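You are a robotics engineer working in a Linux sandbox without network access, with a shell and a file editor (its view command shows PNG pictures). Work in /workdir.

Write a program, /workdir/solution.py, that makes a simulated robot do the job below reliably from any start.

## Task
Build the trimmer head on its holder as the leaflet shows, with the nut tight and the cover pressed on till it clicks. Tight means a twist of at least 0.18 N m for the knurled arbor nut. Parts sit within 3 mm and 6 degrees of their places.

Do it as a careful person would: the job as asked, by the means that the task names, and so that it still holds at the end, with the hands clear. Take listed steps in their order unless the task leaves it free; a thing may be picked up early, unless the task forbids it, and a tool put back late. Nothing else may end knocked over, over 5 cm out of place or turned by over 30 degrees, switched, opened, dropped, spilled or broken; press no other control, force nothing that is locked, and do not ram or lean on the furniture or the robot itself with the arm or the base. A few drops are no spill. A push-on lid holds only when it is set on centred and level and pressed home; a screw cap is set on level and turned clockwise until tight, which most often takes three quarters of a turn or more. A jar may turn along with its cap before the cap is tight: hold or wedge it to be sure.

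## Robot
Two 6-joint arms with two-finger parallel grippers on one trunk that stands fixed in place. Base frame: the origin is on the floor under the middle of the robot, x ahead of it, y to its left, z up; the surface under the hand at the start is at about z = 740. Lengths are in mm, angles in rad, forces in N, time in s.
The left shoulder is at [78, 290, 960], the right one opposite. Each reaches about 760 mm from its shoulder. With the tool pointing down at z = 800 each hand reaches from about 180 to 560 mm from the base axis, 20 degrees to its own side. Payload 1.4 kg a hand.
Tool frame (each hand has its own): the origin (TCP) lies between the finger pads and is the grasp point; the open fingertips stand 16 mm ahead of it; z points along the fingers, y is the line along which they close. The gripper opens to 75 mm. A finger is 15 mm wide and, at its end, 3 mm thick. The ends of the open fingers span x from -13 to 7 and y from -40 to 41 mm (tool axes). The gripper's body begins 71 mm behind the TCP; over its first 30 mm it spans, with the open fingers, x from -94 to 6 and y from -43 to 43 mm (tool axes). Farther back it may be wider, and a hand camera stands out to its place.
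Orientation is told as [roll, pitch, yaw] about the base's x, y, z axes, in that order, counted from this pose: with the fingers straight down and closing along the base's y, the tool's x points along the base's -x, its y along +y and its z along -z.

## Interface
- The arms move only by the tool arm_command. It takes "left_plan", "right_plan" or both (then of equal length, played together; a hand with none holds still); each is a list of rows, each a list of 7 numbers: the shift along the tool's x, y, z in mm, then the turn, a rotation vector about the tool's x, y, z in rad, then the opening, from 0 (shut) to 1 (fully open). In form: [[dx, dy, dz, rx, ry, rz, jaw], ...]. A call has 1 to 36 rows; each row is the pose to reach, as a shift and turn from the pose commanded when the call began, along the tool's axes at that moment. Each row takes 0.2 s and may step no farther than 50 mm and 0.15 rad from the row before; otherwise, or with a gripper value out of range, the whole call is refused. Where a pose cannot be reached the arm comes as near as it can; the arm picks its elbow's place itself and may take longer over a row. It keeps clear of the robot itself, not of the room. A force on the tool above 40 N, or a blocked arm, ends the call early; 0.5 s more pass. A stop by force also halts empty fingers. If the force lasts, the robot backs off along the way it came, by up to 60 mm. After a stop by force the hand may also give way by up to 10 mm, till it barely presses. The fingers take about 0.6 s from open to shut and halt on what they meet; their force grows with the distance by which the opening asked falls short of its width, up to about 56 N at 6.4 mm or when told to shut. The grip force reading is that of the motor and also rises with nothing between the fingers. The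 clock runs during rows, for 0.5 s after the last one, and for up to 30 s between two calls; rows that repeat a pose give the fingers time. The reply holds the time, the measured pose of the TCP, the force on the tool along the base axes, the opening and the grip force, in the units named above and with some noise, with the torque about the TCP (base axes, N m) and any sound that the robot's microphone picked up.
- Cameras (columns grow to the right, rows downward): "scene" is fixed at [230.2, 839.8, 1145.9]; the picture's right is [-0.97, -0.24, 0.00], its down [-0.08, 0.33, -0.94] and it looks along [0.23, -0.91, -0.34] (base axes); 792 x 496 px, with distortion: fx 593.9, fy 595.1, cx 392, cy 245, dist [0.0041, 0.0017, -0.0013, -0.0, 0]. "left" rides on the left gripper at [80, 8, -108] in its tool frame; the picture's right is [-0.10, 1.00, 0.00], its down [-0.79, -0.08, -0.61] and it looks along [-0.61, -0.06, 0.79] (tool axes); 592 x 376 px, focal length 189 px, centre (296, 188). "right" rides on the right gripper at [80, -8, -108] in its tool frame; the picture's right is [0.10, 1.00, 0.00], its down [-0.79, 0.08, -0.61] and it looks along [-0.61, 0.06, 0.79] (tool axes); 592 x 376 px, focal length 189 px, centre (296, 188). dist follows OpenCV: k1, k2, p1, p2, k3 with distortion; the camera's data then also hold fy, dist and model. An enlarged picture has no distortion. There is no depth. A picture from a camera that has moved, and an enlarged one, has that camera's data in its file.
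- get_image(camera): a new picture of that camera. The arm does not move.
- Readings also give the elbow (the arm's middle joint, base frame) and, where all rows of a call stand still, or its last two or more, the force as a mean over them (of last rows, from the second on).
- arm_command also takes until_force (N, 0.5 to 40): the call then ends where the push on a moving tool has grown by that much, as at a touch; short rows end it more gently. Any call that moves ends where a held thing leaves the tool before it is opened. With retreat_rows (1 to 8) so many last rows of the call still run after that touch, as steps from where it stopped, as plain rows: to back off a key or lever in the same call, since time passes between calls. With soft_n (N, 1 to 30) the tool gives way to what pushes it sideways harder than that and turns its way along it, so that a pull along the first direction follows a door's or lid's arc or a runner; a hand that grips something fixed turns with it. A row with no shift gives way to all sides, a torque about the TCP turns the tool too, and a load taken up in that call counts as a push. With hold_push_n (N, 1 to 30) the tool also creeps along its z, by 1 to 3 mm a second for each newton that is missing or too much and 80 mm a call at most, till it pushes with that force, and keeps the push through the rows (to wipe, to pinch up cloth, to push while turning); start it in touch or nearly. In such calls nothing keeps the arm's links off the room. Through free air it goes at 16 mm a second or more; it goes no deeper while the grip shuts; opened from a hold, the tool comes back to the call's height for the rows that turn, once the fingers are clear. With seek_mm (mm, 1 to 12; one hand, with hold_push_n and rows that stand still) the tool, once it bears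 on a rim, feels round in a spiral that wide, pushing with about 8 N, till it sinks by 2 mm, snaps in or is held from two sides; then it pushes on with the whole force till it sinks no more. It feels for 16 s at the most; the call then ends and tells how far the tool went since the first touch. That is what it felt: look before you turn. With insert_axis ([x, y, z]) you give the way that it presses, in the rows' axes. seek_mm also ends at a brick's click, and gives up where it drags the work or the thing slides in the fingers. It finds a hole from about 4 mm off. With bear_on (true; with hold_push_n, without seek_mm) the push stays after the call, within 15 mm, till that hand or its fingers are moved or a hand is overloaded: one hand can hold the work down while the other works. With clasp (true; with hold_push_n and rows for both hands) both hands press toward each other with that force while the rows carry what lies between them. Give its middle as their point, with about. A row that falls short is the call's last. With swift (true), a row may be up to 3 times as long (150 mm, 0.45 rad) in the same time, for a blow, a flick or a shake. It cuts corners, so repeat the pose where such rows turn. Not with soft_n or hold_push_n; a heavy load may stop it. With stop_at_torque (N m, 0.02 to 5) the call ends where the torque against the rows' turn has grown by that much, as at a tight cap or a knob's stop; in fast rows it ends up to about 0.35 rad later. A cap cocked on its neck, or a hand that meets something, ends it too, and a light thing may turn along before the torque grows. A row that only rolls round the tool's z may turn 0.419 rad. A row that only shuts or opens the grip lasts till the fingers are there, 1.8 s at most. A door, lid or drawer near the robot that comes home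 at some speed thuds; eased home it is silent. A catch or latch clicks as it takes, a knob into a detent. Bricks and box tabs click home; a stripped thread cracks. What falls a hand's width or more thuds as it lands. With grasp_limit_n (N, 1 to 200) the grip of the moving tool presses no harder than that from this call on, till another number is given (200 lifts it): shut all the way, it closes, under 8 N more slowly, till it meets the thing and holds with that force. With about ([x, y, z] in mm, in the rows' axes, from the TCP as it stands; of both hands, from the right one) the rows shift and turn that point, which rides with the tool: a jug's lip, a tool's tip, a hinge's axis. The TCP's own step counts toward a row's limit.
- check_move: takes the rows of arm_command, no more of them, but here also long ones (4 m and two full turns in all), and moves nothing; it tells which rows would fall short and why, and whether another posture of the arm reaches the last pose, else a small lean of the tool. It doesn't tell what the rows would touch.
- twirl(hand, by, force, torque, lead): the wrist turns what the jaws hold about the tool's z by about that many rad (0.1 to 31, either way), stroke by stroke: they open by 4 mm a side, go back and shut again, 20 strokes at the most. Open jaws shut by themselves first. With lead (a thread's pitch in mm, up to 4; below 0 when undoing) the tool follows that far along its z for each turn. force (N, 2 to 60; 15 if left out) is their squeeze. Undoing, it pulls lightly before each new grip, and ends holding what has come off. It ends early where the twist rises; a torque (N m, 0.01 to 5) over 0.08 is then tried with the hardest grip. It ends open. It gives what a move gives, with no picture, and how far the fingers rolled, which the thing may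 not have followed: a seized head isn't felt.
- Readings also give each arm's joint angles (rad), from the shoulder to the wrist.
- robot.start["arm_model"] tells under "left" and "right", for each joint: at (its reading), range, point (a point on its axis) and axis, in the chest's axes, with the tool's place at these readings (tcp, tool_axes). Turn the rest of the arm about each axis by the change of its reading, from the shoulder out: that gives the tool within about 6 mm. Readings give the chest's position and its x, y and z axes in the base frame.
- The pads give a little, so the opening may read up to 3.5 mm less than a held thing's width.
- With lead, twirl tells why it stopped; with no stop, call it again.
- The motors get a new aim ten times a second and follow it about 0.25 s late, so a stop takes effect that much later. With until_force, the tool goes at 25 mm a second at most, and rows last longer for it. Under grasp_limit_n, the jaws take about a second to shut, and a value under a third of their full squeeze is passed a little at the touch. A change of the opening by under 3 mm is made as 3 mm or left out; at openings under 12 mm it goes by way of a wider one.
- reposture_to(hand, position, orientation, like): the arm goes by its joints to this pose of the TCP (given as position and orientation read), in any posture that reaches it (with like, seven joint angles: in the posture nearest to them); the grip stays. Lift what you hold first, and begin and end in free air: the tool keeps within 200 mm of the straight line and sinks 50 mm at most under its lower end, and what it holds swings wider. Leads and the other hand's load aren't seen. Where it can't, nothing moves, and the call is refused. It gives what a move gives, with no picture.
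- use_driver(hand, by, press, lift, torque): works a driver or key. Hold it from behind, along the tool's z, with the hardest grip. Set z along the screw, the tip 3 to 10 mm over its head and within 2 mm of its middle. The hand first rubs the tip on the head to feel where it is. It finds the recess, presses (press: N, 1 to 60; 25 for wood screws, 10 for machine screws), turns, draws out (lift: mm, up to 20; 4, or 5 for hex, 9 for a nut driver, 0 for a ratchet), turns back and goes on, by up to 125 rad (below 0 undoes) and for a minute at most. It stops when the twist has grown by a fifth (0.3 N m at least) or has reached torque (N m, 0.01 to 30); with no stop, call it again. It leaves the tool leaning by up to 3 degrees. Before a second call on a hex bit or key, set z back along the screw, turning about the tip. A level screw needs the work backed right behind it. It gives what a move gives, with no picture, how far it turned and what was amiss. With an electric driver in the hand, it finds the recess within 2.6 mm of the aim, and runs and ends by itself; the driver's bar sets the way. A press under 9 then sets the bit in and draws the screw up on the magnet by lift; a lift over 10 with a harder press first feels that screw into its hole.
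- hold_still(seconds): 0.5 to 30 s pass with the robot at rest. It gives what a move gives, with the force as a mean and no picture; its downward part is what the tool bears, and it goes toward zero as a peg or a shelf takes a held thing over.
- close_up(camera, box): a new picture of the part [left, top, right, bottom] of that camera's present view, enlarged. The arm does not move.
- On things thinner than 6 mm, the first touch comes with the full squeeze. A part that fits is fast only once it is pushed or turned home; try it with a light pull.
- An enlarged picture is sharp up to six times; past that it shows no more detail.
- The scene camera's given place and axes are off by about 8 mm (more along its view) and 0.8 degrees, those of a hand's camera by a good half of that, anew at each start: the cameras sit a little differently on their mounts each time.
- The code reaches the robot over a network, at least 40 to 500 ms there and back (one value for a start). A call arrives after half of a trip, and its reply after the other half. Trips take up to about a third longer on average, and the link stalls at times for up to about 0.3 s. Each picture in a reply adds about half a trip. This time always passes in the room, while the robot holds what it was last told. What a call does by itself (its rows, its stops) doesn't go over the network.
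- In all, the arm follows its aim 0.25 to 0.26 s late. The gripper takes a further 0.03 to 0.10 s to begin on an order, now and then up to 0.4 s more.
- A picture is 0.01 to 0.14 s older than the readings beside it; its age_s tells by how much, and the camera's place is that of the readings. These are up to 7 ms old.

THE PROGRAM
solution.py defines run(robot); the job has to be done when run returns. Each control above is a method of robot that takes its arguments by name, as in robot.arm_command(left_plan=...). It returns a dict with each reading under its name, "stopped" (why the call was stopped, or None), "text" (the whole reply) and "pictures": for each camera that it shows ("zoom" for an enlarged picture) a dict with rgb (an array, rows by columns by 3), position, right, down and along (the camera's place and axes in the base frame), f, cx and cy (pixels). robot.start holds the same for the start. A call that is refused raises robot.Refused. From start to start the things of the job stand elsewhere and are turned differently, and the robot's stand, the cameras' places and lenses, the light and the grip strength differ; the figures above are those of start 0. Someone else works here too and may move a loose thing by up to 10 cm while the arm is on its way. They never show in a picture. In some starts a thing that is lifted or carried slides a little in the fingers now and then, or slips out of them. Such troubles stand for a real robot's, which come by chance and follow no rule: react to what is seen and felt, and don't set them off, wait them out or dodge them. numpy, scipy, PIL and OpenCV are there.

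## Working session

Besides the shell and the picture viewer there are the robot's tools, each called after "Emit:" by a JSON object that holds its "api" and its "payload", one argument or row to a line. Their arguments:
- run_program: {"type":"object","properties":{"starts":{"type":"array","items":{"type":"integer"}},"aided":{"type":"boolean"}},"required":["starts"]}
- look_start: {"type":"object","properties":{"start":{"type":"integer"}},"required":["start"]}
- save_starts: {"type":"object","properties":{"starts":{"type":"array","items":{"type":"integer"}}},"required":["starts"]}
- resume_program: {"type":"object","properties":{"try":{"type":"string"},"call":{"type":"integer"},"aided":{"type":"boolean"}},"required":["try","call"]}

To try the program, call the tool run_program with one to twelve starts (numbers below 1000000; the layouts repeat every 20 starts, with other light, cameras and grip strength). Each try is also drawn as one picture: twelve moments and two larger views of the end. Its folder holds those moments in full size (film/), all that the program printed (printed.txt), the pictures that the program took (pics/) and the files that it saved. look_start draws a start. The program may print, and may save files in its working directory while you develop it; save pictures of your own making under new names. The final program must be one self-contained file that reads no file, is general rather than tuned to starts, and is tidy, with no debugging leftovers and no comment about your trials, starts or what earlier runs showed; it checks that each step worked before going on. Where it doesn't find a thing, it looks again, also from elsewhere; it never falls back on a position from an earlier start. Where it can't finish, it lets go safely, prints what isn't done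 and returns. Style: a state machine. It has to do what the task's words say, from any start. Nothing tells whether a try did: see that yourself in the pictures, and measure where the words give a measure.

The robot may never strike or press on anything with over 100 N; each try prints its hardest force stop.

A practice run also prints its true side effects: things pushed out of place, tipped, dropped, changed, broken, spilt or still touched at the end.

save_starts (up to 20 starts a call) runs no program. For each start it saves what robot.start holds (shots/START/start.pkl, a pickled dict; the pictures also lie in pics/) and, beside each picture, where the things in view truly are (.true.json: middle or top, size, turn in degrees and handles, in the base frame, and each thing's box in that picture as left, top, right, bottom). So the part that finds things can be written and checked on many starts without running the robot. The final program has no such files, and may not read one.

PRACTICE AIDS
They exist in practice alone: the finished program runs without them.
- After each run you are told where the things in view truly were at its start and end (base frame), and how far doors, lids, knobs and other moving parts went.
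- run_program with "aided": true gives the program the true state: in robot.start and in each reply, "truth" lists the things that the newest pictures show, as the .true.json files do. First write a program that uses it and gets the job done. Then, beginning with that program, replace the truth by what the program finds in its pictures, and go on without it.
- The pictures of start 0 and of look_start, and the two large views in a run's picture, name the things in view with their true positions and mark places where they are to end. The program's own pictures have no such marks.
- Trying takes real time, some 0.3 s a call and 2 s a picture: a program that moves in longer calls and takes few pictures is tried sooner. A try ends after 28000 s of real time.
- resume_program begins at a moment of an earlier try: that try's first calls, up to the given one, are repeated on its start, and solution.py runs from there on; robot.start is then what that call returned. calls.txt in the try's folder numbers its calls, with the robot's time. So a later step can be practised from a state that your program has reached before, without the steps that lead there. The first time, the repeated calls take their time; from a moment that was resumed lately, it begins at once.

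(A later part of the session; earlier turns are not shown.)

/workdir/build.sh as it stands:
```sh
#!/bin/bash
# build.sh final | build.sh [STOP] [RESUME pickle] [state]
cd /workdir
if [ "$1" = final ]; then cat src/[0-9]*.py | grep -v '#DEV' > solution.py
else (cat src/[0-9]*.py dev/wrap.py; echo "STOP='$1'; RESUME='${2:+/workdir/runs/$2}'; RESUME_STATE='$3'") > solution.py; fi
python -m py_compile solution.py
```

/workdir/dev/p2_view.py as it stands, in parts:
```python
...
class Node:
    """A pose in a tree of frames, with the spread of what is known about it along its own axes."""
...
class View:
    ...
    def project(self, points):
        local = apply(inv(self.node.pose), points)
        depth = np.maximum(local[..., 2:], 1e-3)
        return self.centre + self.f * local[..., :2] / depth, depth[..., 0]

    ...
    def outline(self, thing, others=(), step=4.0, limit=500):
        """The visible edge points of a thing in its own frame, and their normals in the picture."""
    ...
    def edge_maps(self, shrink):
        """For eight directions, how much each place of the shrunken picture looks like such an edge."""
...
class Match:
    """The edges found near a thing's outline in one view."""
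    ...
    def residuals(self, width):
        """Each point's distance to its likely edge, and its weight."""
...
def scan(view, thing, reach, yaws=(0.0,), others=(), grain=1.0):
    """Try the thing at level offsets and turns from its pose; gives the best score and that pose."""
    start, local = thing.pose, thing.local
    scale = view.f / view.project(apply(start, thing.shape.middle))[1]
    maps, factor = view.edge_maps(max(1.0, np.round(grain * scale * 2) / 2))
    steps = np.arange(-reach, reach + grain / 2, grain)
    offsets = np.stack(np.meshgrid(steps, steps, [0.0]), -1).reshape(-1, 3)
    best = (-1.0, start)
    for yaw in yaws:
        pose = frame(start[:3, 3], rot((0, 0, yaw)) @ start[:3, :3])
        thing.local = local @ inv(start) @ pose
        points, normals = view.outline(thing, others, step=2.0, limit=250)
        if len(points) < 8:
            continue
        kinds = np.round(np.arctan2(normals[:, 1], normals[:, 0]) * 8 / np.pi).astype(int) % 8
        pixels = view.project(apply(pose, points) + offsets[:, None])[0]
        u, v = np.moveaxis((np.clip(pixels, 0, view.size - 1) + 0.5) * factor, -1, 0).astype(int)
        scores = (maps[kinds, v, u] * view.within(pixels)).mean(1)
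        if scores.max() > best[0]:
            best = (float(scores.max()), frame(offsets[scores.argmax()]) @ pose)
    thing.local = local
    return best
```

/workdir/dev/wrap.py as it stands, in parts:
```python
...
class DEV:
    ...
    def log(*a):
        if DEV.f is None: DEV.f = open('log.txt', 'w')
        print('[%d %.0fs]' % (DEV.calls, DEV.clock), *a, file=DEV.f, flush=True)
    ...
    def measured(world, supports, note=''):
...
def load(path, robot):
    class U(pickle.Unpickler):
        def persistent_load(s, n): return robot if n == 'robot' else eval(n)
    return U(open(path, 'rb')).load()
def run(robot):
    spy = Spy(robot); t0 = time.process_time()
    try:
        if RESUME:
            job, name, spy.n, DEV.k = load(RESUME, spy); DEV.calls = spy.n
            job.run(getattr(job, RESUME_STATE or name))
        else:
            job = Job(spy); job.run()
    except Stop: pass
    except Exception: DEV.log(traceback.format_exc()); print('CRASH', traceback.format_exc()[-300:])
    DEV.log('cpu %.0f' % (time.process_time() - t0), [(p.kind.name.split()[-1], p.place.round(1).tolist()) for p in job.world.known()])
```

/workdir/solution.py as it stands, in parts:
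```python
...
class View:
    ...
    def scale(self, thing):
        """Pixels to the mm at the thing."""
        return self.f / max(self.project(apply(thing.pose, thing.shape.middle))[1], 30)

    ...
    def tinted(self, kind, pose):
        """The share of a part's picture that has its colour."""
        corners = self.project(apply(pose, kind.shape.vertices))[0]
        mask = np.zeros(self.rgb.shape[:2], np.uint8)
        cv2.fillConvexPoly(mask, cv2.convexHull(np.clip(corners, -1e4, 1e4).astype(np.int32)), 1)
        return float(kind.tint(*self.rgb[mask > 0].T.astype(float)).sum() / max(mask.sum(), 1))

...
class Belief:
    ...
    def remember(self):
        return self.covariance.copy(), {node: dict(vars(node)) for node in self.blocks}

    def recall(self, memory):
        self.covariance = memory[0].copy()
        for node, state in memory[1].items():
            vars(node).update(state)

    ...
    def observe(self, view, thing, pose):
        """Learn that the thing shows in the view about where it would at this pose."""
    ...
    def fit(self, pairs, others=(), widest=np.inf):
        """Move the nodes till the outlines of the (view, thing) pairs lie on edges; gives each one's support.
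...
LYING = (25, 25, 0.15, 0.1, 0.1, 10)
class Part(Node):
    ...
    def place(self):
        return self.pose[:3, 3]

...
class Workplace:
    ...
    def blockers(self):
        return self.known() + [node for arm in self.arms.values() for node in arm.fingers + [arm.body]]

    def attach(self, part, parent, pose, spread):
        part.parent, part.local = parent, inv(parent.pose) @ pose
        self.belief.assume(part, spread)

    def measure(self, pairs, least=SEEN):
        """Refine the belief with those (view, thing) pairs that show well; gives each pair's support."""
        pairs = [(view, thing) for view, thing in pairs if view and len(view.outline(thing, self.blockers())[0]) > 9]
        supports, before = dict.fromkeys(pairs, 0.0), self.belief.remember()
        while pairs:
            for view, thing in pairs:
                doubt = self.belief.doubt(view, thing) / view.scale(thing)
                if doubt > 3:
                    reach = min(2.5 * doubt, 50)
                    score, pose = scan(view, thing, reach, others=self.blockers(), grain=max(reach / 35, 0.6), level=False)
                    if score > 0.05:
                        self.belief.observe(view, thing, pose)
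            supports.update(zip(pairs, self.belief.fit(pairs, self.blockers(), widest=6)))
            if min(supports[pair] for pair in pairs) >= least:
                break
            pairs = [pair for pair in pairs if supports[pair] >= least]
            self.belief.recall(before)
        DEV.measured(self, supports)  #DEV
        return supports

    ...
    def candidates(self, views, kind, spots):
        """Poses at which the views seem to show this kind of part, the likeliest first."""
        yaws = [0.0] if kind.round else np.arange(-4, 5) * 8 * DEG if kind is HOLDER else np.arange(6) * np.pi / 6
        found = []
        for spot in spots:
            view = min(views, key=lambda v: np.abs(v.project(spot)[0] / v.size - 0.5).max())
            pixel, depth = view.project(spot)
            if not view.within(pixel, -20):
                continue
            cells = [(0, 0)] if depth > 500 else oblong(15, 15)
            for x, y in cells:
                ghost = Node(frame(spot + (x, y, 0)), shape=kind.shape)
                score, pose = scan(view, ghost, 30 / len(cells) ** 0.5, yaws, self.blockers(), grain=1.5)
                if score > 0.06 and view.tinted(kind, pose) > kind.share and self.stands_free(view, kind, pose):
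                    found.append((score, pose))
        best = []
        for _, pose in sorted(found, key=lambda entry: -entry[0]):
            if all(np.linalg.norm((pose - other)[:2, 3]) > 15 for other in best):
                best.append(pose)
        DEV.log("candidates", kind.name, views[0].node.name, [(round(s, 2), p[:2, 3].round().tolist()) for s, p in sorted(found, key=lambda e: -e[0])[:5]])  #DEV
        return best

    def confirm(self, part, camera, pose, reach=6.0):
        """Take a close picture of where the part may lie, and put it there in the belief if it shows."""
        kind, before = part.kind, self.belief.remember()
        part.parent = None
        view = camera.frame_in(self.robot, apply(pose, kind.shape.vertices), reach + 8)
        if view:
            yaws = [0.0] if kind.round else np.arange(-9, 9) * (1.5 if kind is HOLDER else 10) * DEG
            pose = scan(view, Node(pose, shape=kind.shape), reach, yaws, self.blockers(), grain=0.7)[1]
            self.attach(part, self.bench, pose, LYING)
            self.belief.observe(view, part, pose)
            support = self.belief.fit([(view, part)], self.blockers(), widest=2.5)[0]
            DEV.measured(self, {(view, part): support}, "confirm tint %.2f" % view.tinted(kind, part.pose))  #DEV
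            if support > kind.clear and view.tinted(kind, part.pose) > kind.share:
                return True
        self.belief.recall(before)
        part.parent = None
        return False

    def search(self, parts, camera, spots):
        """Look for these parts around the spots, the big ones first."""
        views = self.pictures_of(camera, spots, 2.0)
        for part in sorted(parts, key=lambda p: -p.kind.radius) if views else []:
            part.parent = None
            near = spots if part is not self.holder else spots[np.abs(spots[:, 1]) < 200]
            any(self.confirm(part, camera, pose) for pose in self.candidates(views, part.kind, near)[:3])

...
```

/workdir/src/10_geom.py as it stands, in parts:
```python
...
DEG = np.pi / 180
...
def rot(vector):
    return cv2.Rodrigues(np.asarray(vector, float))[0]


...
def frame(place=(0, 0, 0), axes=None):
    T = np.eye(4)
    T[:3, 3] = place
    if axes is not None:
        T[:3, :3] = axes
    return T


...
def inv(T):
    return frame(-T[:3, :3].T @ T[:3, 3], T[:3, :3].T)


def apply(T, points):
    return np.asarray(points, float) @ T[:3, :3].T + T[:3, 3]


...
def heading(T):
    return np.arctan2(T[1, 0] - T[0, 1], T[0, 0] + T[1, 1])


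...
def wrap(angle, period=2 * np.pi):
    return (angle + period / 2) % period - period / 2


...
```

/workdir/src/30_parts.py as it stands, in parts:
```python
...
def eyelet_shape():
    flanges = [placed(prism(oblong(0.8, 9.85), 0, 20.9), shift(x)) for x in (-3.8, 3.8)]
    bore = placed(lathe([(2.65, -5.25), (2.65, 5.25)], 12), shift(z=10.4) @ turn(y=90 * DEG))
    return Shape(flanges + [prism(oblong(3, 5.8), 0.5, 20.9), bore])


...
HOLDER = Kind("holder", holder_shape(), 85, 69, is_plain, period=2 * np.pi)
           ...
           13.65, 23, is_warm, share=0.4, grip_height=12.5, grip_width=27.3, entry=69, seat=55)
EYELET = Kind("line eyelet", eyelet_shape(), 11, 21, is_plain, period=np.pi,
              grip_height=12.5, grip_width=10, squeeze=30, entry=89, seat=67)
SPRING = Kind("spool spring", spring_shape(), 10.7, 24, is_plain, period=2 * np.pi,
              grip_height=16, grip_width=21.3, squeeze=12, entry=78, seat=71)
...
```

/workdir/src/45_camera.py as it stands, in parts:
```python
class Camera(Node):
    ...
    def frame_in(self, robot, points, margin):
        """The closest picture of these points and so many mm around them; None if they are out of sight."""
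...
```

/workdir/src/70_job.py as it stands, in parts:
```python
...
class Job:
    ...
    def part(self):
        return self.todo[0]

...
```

View /tmp/m.png

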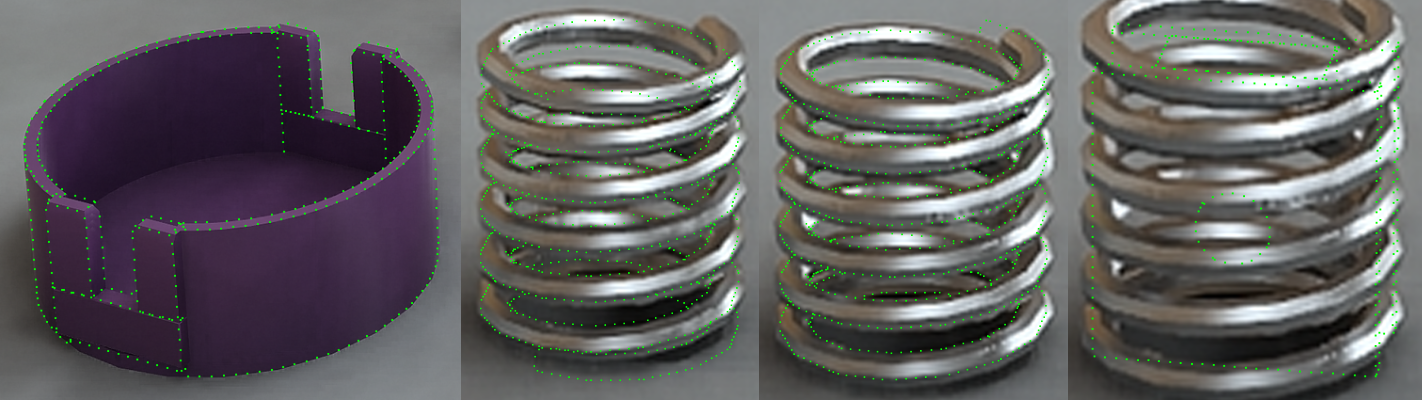

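```bash
cd /workdir; python - <<'E'
p='src/40_vision.py'; s=open(p).read()
a=s.index('def own_share'); 
s=s[:a]+'''def own_share(pixels, normals):
    """Weights under which edges that fall on one line of the picture count only once."""
    gaps = pixels[:, None] - pixels
    distances = np.linalg.norm(gaps, axis=2)
    spacing = np.median(np.diagonal(distances, 1))
    across = np.sum(gaps * normals[:, None], axis=2)
    overlap = np.maximum(1 - distances / (2.5 * spacing + 1), 0) * np.exp(-across ** 2 / 2) * (normals @ normals.T) ** 4
    return np.minimum((2.5 + 1 / spacing) / overlap.sum(1), 1.2)


def evidence(view, thing, others):
    """How many of the picture's edges the thing explains where it is."""
    match = Match(view, thing, others, 3.0)
    if len(match.points) < 12:
        return 0.0
    match.residuals(max(0.15 * view.scale(thing), 0.7))
    return float(own_share(match.pixels / 3, match.normals) @ (match.support - 0.05))


def scan(view, thing, reach, yaws=(0.0,), others=(), grain=1.0, level=True):
    """Try the thing at offsets, level or else across the view; gives each turn's best score and pose, best first."""
    start, camera = thing.pose, view.node.pose
    maps, factor = view.edge_maps(max(1.0, np.round(grain * view.scale(thing) * 1.5) / 2))
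    steps = np.arange(-reach, reach + grain / 2, grain)
    offsets = np.stack(np.meshgrid(steps, steps, [0.0]), -1).reshape(-1, 3)
    if not level:
        ray = apply(start, thing.shape.middle) - camera[:3, 3]
        offsets = offsets @ np.linalg.svd(ray[None])[2][::-1]
    shifts = (offsets @ camera[:3, :3]).astype(np.float32).T[:, :, None]
    found, count = [], 8.0
    for yaw in yaws:
        pose = frame(start[:3, 3], rot((0, 0, yaw)) @ start[:3, :3])
        points, normals = view.outline(Node(pose, shape=thing.shape), others, step=2.0, limit=200)
        count += len(points) / len(yaws)
        if len(points) < 12:
            found.append((0.0, pose))
            continue
        directions = np.round(np.arctan2(normals[:, 1], normals[:, 0]) * 8 / np.pi).astype(int) % 8
        x, y, depth = apply(inv(camera) @ pose, points).astype(np.float32).T[:, None] + shifts
        u, v = (np.clip((along * view.f / np.maximum(depth, 1) + middle + 0.5) * k, 0, size - 1).astype(int)
                for along, middle, k, size in zip((x, y), view.centre, factor, maps.shape[:0:-1]))
        scores = maps[directions, v, u] @ own_share(view.project(apply(pose, points))[0] * factor, normals)
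        found.append((float(scores.max()), frame(offsets[scores.argmax()]) @ pose))
    return [(score / count, pose) for score, pose in sorted(found, key=lambda entry: -entry[0])]


def distinct(found, apart):
    """The poses of the best-scoring entries, without those that are not apart from a better one."""
    poses = []
    for _, pose in sorted(found, key=lambda entry: -entry[0]):
        if all(apart(pose, other) for other in poses):
            poses.append(pose)
    return poses


'''
open(p,'w').write(s)
p='src/60_bench.py'; s=open(p).read()
s=s.replace("grain=max(reach / 35, 0.6), level=False)","grain=max(reach / 35, 0.6), level=False)[0]")
s=s.replace('''        yaws = [0.0] if kind.round else np.arange(-4, 5) * 8 * DEG if kind is HOLDER else np.arange(6) * np.pi / 6
''','''        yaws = np.arange(-4, 5) * 8 * DEG if kind is HOLDER else kind.yaws(np.pi / 6) if kind.keyed else [0.0]
''')
s=s.replace("yaws, self.blockers(), grain=1.5)","yaws, self.blockers(), grain=1.5)[0]")
s=s.replace("if score > 0.06 and","if score > 0.04 and")
s=s.replace('''        best = []
        for _, pose in sorted(found, key=lambda entry: -entry[0]):
            if all(np.linalg.norm((pose - other)[:2, 3]) > 15 for other in best):
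                best.append(pose)
''','')
s=s.replace('''        return best

    def confirm''','''        return distinct(found, lambda one, other: np.linalg.norm((one - other)[:2, 3]) > 15)

    def confirm''')
a=s.index('    def confirm'); b=s.index('    def search')
s=s[:a]+'''    def confirm(self, part, camera, pose, reach=6.0):
        """Take a close picture of where the part may lie, and put it there in the belief if it shows."""
        kind, part.parent = part.kind, None
        view = camera.frame_in(self.robot, apply(pose, kind.shape.vertices), reach + 8)
        if not view:
            return False
        yaws = np.arange(-9, 9) * 1.5 * DEG if kind is HOLDER else kind.yaws(kind.period / (24 if kind.keyed else 8))
        guesses = distinct(scan(view, Node(pose, shape=kind.shape), reach, yaws, self.blockers(), grain=0.7),
                           lambda one, other: abs(wrap(heading(one) - heading(other), kind.period)) > kind.period / 10)
        before, fits = self.belief.remember(), []
        for guess in guesses[:5]:
            self.attach(part, self.bench, guess, LYING)
            self.belief.observe(view, part, guess)
            support = self.belief.fit([(view, part)], self.blockers(), widest=2.5)[0]
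            if support > kind.clear and view.tinted(kind, part.pose) > kind.share:
                fits.append((evidence(view, part, self.blockers()), self.belief.remember()))
            DEV.log("    guess", kind.name, "yaw %.0f support %.2f evidence %.1f tint %.2f" % (heading(part.pose) / DEG, support, evidence(view, part, self.blockers()), view.tinted(kind, part.pose)), part.place)  #DEV
            self.belief.recall(before)
        if fits:
            self.belief.recall(max(fits, key=lambda fit: fit[0])[1])
            DEV.measured(self, {(view, part): 1}, "confirmed")  #DEV
        return bool(fits)

'''+s[b:]
s=s.replace("key=lambda p: -p.kind.radius) if views","key=lambda p: -p.kind.radius * p.kind.height) if views")
open(p,'w').write(s)
p='src/30_parts.py'; s=open(p).read()
s=s.replace('''eyelet_shape(), 11, 21, is_plain, period=np.pi,''','''eyelet_shape(), 11, 21, is_plain, clear=0.3, period=np.pi,''')
s=s.replace('''10.7, 24, is_plain, period=2''','''10.7, 24, is_plain, clear=0.2, period=2''')
open(p,'w').write(s)
p='dev/wrap.py'; s=open(p).read()
s=s.replace("p.place.round(1).tolist())","p.place.round(1).tolist(), round(heading(p.pose) / DEG))")
open(p,'w').write(s)
E
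./build.sh calibrate:cup
```

```text
(no output)
```

Emit:
{"api": "run_program", "payload": {
  "starts": [0,2,4,6,7,8,10,11]
}}

```text
start 0: the program ran to its end; ended at 54 s after 17 calls; force stops 0; side effects: none; picture: runs/015_start0/film.png
truly, at the start (base frame, mm): guard cup middle [448.0, 108.0, 746.0], turned -91.0 degrees; spool housing middle [482.0, 333.0, 759.0], turned -50.0 degrees; line eyelet middle [545.0, 173.0, 751.0], turned -68.0 degrees; line eyelet middle [665.0, 86.0, 751.0], turned -74.0 degrees; spool spring middle [521.0, -133.0, 752.0], turned -92.0 degrees; wound spool middle [449.0, -283.0, 771.0], turned -116.0 degrees; knurled arbor nut middle [415.0, -178.0, 751.0], turned -53.0 degrees; spool cover middle [615.0, -283.0, 750.0], turned -111.0 degrees
truly, at the end (base frame, mm): guard cup middle [448.0, 108.0, 746.0], turned -91.0 degrees; spool housing middle [482.0, 333.0, 759.0], turned -50.0 degrees; line eyelet middle [545.0, 173.0, 751.0], turned -68.0 degrees; line eyelet middle [665.0, 86.0, 751.0], turned -74.0 degrees; spool spring middle [521.0, -133.0, 752.0], turned -92.0 degrees; wound spool middle [449.0, -283.0, 771.0], turned -116.0 degrees; knurled arbor nut middle [415.0, -178.0, 751.0], turned -53.0 degrees; spool cover middle [615.0, -283.0, 750.0], turned -111.0 degrees

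start 2: the program ran to its end; ended at 47 s after 14 calls; force stops 0; side effects: none; picture: runs/015_start2/film.png
truly, at the start (base frame, mm): guard cup middle [407.0, 183.0, 746.0], turned -107.0 degrees; spool housing middle [432.0, 313.0, 759.0], turned -100.0 degrees; line eyelet middle [575.0, 210.0, 751.0], turned -106.0 degrees; line eyelet middle [551.0, 107.0, 751.0], turned -101.0 degrees; spool spring middle [527.0, -137.0, 752.0], turned -84.0 degrees; wound spool middle [405.0, -234.0, 771.0], turned -83.0 degrees; knurled arbor nut middle [378.0, -30.0, 751.0], turned -106.0 degrees; spool cover middle [556.0, -314.0, 750.0], turned -99.0 degrees
truly, at the end (base frame, mm): guard cup middle [407.0, 183.0, 746.0], turned -107.0 degrees; spool housing middle [432.0, 313.0, 759.0], turned -100.0 degrees; line eyelet middle [575.0, 210.0, 751.0], turned -106.0 degrees; line eyelet middle [551.0, 107.0, 751.0], turned -101.0 degrees; spool spring middle [527.0, -137.0, 752.0], turned -84.0 degrees; wound spool middle [405.0, -234.0, 771.0], turned -83.0 degrees; knurled arbor nut middle [378.0, -30.0, 751.0], turned -106.0 degrees; spool cover middle [556.0, -314.0, 750.0], turned -99.0 degrees

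start 4: the program ran to its end; ended at 49 s after 16 calls; force stops 0; side effects: none; picture: runs/015_start4/film.png
truly, at the start (base frame, mm): guard cup middle [350.0, 112.0, 746.0], turned -96.0 degrees; spool housing middle [471.0, 319.0, 759.0], turned -75.0 degrees; line eyelet middle [591.0, 117.0, 751.0], turned -93.0 degrees; line eyelet middle [491.0, 94.0, 751.0], turned -112.0 degrees; spool spring middle [464.0, -71.0, 752.0], turned -58.0 degrees; wound spool middle [408.0, -275.0, 771.0], turned -109.0 degrees; knurled arbor nut middle [495.0, -195.0, 751.0], turned -126.0 degrees; spool cover middle [615.0, -232.0, 750.0], turned -93.0 degrees
truly, at the end (base frame, mm): guard cup middle [350.0, 112.0, 746.0], turned -96.0 degrees; spool housing middle [471.0, 319.0, 759.0], turned -75.0 degrees; line eyelet middle [591.0, 117.0, 751.0], turned -93.0 degrees; line eyelet middle [491.0, 94.0, 751.0], turned -112.0 degrees; spool spring middle [464.0, -71.0, 752.0], turned -58.0 degrees; wound spool middle [408.0, -275.0, 771.0], turned -109.0 degrees; knurled arbor nut middle [495.0, -195.0, 751.0], turned -126.0 degrees; spool cover middle [615.0, -232.0, 750.0], turned -93.0 degrees

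start 6: the program ran to its end; ended at 44 s after 14 calls; force stops 0; side effects: none; picture: runs/015_start6/film.png
truly, at the start (base frame, mm): guard cup middle [358.0, 92.0, 746.0], turned -68.0 degrees; spool housing middle [486.0, 329.0, 759.0], turned -114.0 degrees; line eyelet middle [582.0, 209.0, 751.0], turned -63.0 degrees; line eyelet middle [449.0, 121.0, 751.0], turned -56.0 degrees; spool spring middle [437.0, -14.0, 752.0], turned -90.0 degrees; wound spool middle [414.0, -276.0, 771.0], turned -84.0 degrees; knurled arbor nut middle [333.0, -24.0, 751.0], turned -130.0 degrees; spool cover middle [648.0, -232.0, 750.0], turned -116.0 degrees
truly, at the end (base frame, mm): guard cup middle [358.0, 92.0, 746.0], turned -68.0 degrees; spool housing middle [486.0, 329.0, 759.0], turned -114.0 degrees; line eyelet middle [582.0, 209.0, 751.0], turned -63.0 degrees; line eyelet middle [449.0, 121.0, 751.0], turned -56.0 degrees; spool spring middle [437.0, -14.0, 752.0], turned -90.0 degrees; wound spool middle [414.0, -276.0, 771.0], turned -84.0 degrees; knurled arbor nut middle [333.0, -24.0, 751.0], turned -130.0 degrees; spool cover middle [648.0, -232.0, 750.0], turned -116.0 degrees

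start 7: the program ran to its end; ended at 48 s after 17 calls; force stops 0; side effects: none; picture: runs/015_start7/film.png
truly, at the start (base frame, mm): guard cup middle [473.0, 126.0, 746.0], turned -117.0 degrees; spool housing middle [584.0, 273.0, 759.0], turned -100.0 degrees; line eyelet middle [512.0, 194.0, 751.0], turned -65.0 degrees; line eyelet middle [596.0, 139.0, 751.0], turned -58.0 degrees; spool spring middle [495.0, -137.0, 752.0], turned -113.0 degrees; wound spool middle [428.0, -227.0, 771.0], turned -93.0 degrees; knurled arbor nut middle [413.0, -108.0, 751.0], turned -122.0 degrees; spool cover middle [600.0, -324.0, 750.0], turned -76.0 degrees
truly, at the end (base frame, mm): guard cup middle [473.0, 126.0, 746.0], turned -117.0 degrees; spool housing middle [584.0, 273.0, 759.0], turned -100.0 degrees; line eyelet middle [512.0, 194.0, 751.0], turned -65.0 degrees; line eyelet middle [596.0, 139.0, 751.0], turned -58.0 degrees; spool spring middle [495.0, -137.0, 752.0], turned -113.0 degrees; wound spool middle [428.0, -227.0, 771.0], turned -93.0 degrees; knurled arbor nut middle [413.0, -108.0, 751.0], turned -122.0 degrees; spool cover middle [600.0, -324.0, 750.0], turned -76.0 degrees

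start 8: the program ran to its end; ended at 46 s after 15 calls; force stops 0; side effects: none; picture: runs/015_start8/film.png
truly, at the start (base frame, mm): guard cup middle [347.0, 98.0, 746.0], turned -118.0 degrees; spool housing middle [401.0, 288.0, 759.0], turned -73.0 degrees; line eyelet middle [463.0, 178.0, 751.0], turned -112.0 degrees; line eyelet middle [531.0, 168.0, 751.0], turned -112.0 degrees; spool spring middle [454.0, -80.0, 752.0], turned -59.0 degrees; wound spool middle [437.0, -281.0, 771.0], turned -110.0 degrees; knurled arbor nut middle [394.0, -84.0, 751.0], turned -99.0 degrees; spool cover middle [602.0, -321.0, 750.0], turned -120.0 degrees
truly, at the end (base frame, mm): guard cup middle [347.0, 98.0, 746.0], turned -118.0 degrees; spool housing middle [401.0, 288.0, 759.0], turned -73.0 degrees; line eyelet middle [463.0, 178.0, 751.0], turned -112.0 degrees; line eyelet middle [531.0, 168.0, 751.0], turned -112.0 degrees; spool spring middle [454.0, -80.0, 752.0], turned -59.0 degrees; wound spool middle [437.0, -281.0, 771.0], turned -110.0 degrees; knurled arbor nut middle [394.0, -84.0, 751.0], turned -99.0 degrees; spool cover middle [602.0, -321.0, 750.0], turned -120.0 degrees

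start 10: the program ran to its end; ended at 44 s after 15 calls; force stops 0; side effects: none; picture: runs/015_start10/film.png
truly, at the start (base frame, mm): guard cup middle [343.0, 104.0, 746.0], turned -116.0 degrees; spool housing middle [380.0, 270.0, 759.0], turned -67.0 degrees; line eyelet middle [516.0, 155.0, 751.0], turned -61.0 degrees; line eyelet middle [463.0, 14.0, 751.0], turned -114.0 degrees; spool spring middle [527.0, -124.0, 752.0], turned -104.0 degrees; wound spool middle [446.0, -289.0, 771.0], turned -113.0 degrees; knurled arbor nut middle [444.0, -150.0, 751.0], turned -63.0 degrees; spool cover middle [584.0, -290.0, 750.0], turned -85.0 degrees
truly, at the end (base frame, mm): guard cup middle [343.0, 104.0, 746.0], turned -116.0 degrees; spool housing middle [380.0, 270.0, 759.0], turned -67.0 degrees; line eyelet middle [516.0, 155.0, 751.0], turned -61.0 degrees; line eyelet middle [463.0, 14.0, 751.0], turned -114.0 degrees; spool spring middle [527.0, -124.0, 752.0], turned -104.0 degrees; wound spool middle [446.0, -289.0, 771.0], turned -113.0 degrees; knurled arbor nut middle [444.0, -150.0, 751.0], turned -63.0 degrees; spool cover middle [584.0, -290.0, 750.0], turned -85.0 degrees

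start 11: the program ran to its end; ended at 49 s after 23 calls; force stops 0; side effects: none; picture: runs/015_start11/film.png
truly, at the start (base frame, mm): guard cup middle [372.0, 78.0, 746.0], turned -73.0 degrees; spool housing middle [441.0, 199.0, 759.0], turned -42.0 degrees; line eyelet middle [457.0, 96.0, 751.0], turned -101.0 degrees; line eyelet middle [560.0, 163.0, 751.0], turned -76.0 degrees; spool spring middle [598.0, -172.0, 752.0], turned -117.0 degrees; wound spool middle [441.0, -261.0, 771.0], turned -65.0 degrees; knurled arbor nut middle [342.0, -50.0, 751.0], turned -108.0 degrees; spool cover middle [704.0, -285.0, 750.0], turned -102.0 degrees
truly, at the end (base frame, mm): guard cup middle [372.0, 78.0, 746.0], turned -73.0 degrees; spool housing middle [441.0, 199.0, 759.0], turned -42.0 degrees; line eyelet middle [457.0, 96.0, 751.0], turned -101.0 degrees; line eyelet middle [560.0, 163.0, 751.0], turned -76.0 degrees; spool spring middle [598.0, -172.0, 752.0], turned -117.0 degrees; wound spool middle [441.0, -261.0, 771.0], turned -65.0 degrees; knurled arbor nut middle [342.0, -50.0, 751.0], turned -108.0 degrees; spool cover middle [704.0, -285.0, 750.0], turned -102.0 degrees
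CRASH :
  File "solution.py", line 1399, in run
    job = Job(spy); job.run()
                    ~~~~~~~^^
  File "solution.py", line 1328, in run
    state = state()
  File "solution.py", line 1193, in survey
    raise Trouble("the holder is not in sight")
<run_path>.Trouble: the holder is not in sight
```

```bash
cd /workdir; cat > dev/survey.py <<'E'
import sys,json,glob,re,numpy as np
for d in sorted(glob.glob('/workdir/runs/%s_*'%sys.argv[1])):
    k=int(d.split('start')[1])%20
    tr=json.load(open('/workdir/shots/%d/pics/000_scene.true.json'%k))['things']
    L=open(d+'/log.txt').read().splitlines(); est=eval(L[-1][L[-1].index('[(') if '[(' in L[-1] else -2:])
    out=[]
    for t in tr:
        n=t['name'].split()[-1]; e=[x for x in est if x[0]==n]
        if not e: out.append(n[:4]+' --'); continue
        e=min(e,key=lambda x:np.hypot(*(np.array(x[1][:2])-t['centre'][:2])))
        per={'housing':180,'eyelet':180,'spring':360}.get(n)
        out.append('%s %d'%(n[:4],np.hypot(*(np.array(e[1][:2])-t['centre'][:2])))+('/%+d'%((e[2]-t['yaw']+per/2)%per-per/2) if per else ''))
    print(k,L[-1].split()[3],' | '.join(out))
E
python dev/survey.py 015; grep -h "guess spool h" runs/015_start[024]/log.txt | cut -c1-100;  grep -h "guess spool spr" runs/015_start[0247]/log.txt | cut -c1-100; grep -h holder runs/015_start11/log.txt
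```

```text
0 40 cup 3 | hous 3/+0 | eyel 3/+1 | eyel 3/+1 | spri 2/+3 | spoo 2 | nut 2 | cove 2
10 41 cup 19 | hous 19/+1 | eyel 20/-4 | eyel 21/-1 | spri 21/+52 | spoo 23 | nut 22 | cove 23
11 43 cup -- | hous -- | eyel 130/+25 | eyel 57/+0 | spri 62/-61 | spoo 63 | nut -- | cove 68
2 40 cup 14 | hous 14/+0 | eyel 14/-2 | eyel 13/-1 | spri 14/+35 | spoo 13 | nut 14 | cove 13
4 40 cup 21 | hous 22/+0 | eyel 24/-2 | eyel 23/-2 | spri 22/+13 | spoo 23 | nut 23 | cove 24
6 37 cup 0 | hous 1/+0 | eyel 1/+2 | eyel 1/+1 | spri 0/+3 | spoo 1 | nut 1 | cove 1
7 37 cup 14 | hous 16/-1 | eyel 15/-1 | eyel 17/-1 | spri 14/-111 | spoo 17 | nut 15 | cove 19
8 39 cup 10 | hous 9/+12 | eyel 10/-2 | eyel 10/+2 | spri 8/+13 | spoo 9 | nut 10 | cove 8
[10 3s]     guess spool housing yaw 130 support 0.49 evidence 190.2 tint 0.91 [479.39 337.83 740.08]
[10 3s]     guess spool housing yaw 147 support 0.32 evidence 115.1 tint 0.91 [479.47 337.8  740.05]
[10 3s]     guess spool housing yaw -90 support 0.29 evidence 100.0 tint 0.91 [479.44 337.82 740.06]
[10 3s]     guess spool housing yaw -110 support 0.28 evidence 94.9 tint 0.91 [479.36 337.82 740.07]
[10 3s]     guess spool housing yaw -157 support 0.37 evidence 106.7 tint 0.90 [479.55 337.74 740.01
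[8 3s]     guess spool housing yaw -100 support 0.45 evidence 184.8 tint 0.91 [446.27 311.04 740.  ]
[8 3s]     guess spool housing yaw -167 support 0.35 evidence 105.0 tint 0.91 [446.27 309.43 739.99]
[8 3s]     guess spool housing yaw 134 support 0.26 evidence 89.3 tint 0.91 [446.15 310.68 739.99]
[8 3s]     guess spool housing yaw 108 support 0.29 evidence 106.8 tint 0.92 [445.54 309.85 739.98]
[8 3s]     guess spool housing yaw -122 support 0.31 evidence 114.0 tint 0.91 [445.57 311.4  739.97]
[9 3s]     guess spool housing yaw 105 support 0.42 evidence 168.8 tint 0.92 [471.91 296.8  740.02]
[9 3s]     guess spool housing yaw -100 support 0.28 evidence 101.0 tint 0.92 [471.63 296.79 740.03]
[9 3s]     guess spool housing yaw 145 support 0.25 evidence 88.6 tint 0.92 [472.14 296.76 740.03]
[9 3s]     guess spool housing yaw -119 support 0.25 evidence 94.0 tint 0.91 [471.63 297.28 739.97]
[9 3s]     guess spool housing yaw -150 support 0.29 evidence 88.6 tint 0.91 [471.68 297.46 740.1 ]
[14 3s]     guess spool spring yaw -47 support 0.38 evidence 110.1 tint 0.96 [ 518.51 -130.41  740. 
[14 3s]     guess spool spring yaw -89 support 0.37 evidence 113.9 tint 0.96 [ 518.16 -129.6   740. 
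[14 3s]     guess spool spring yaw -135 support 0.37 evidence 112.1 tint 0.96 [ 517.8  -128.18  740.
[14 3s]     guess spool spring yaw 44 support 0.31 evidence 91.8 tint 0.96 [ 516.54 -123.46  740.01]
[14 3s]     guess spool spring yaw 93 support 0.33 evidence 97.0 tint 0.96 [ 516.64 -125.25  740.  ]
[12 3s]     guess spool spring yaw -82 support 0.38 evidence 91.7 tint 1.00 [ 540.83 -138.13  740.  
[12 3s]     guess spool spring yaw -49 support 0.40 evidence 91.7 tint 1.00 [ 541.57 -139.23  740.  
[12 3s]     guess spool spring yaw 2 support 0.38 evidence 82.0 tint 1.00 [ 540.58 -135.25  740.  ]
[12 3s]     guess spool spring yaw -131 support 0.37 evidence 79.9 tint 1.00 [ 540.54 -136.52  740.0
[12 3s]     guess spool spring yaw 43 support 0.36 evidence 81.4 tint 1.00 [ 541.11 -136.42  740.  ]
[13 3s]     guess spool spring yaw -7 support 0.08 evidence 6.8 tint 1.00 [ 709.17 -118.46  739.99]
[13 3s]     guess spool spring yaw 49 support 0.07 evidence 7.9 tint 1.00 [ 703.96 -119.06  740.01]
[13 3s]     guess spool spring yaw -132 support 0.10 evidence 10.7 tint 1.00 [ 712.77 -110.66  740.0
[13 3s]     guess spool spring yaw 136 support 0.08 evidence 4.5 tint 1.00 [ 709.75 -109.9   740.  ]
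[13 3s]     guess spool spring yaw -50 support 0.11 evidence 10.4 tint 1.00 [ 709.77 -110.58  739.99
[14 3s]     guess spool spring yaw 5 support 0.29 evidence 83.3 tint 1.00 [462.22 -91.31 739.98]
[14 3s]     guess spool spring yaw -45 support 0.34 evidence 102.5 tint 1.00 [463.09 -93.53 740.  ]
[14 3s]     guess spool spring yaw 136 support 0.27 evidence 78.4 tint 0.99 [463.22 -93.49 740.  ]
[14 3s]     guess spool spring yaw -137 support 0.31 evidence 97.2 tint 0.99 [462.06 -90.79 740.01]
[14 3s]     guess spool spring yaw 42 support 0.30 evidence 98.1 tint 1.00 [462.34 -90.92 740.01]
[13 3s]     guess spool spring yaw -177 support 0.30 evidence 114.5 tint 1.00 [ 486.29 -139.55  740.
[13 3s]     guess spool spring yaw 89 support 0.29 evidence 110.6 tint 1.00 [ 485.5  -137.29  740.01
[13 3s]     guess spool spring yaw 50 support 0.27 evidence 106.9 tint 1.00 [ 484.99 -136.73  740.02
[13 3s]     guess spool spring yaw 4 support 0.28 evidence 108.3 tint 1.00 [ 484.98 -135.31  740.01]
[13 3s]     guess spool spring yaw 136 support 0.29 evidence 123.6 tint 1.00 [ 486.2  -138.64  740.0
[5 2s] candidates holder scene [(0.16, [582.0, -81.0]), (0.1, [576.0, -60.0]), (0.1, [528.0, 62.0]), (0.09, [632.0, -166.0]), (0.09, [540.0, 52.0])]
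[6 2s]     guess holder yaw -1 support 0.22 evidence 39.2 tint 0.99 [581.89 -73.84 739.73]
[7 2s]     guess holder yaw -1 support 0.18 evidence 26.9 tint 0.99 [579.47 -64.19 739.67]
[8 2s]     guess holder yaw -40 support 0.06 evidence 2.0 tint 0.67 [518.31  65.57 740.2 ]
    raise Trouble("the holder is not in sight")
<run_path>.Trouble: the holder is not in sight
```

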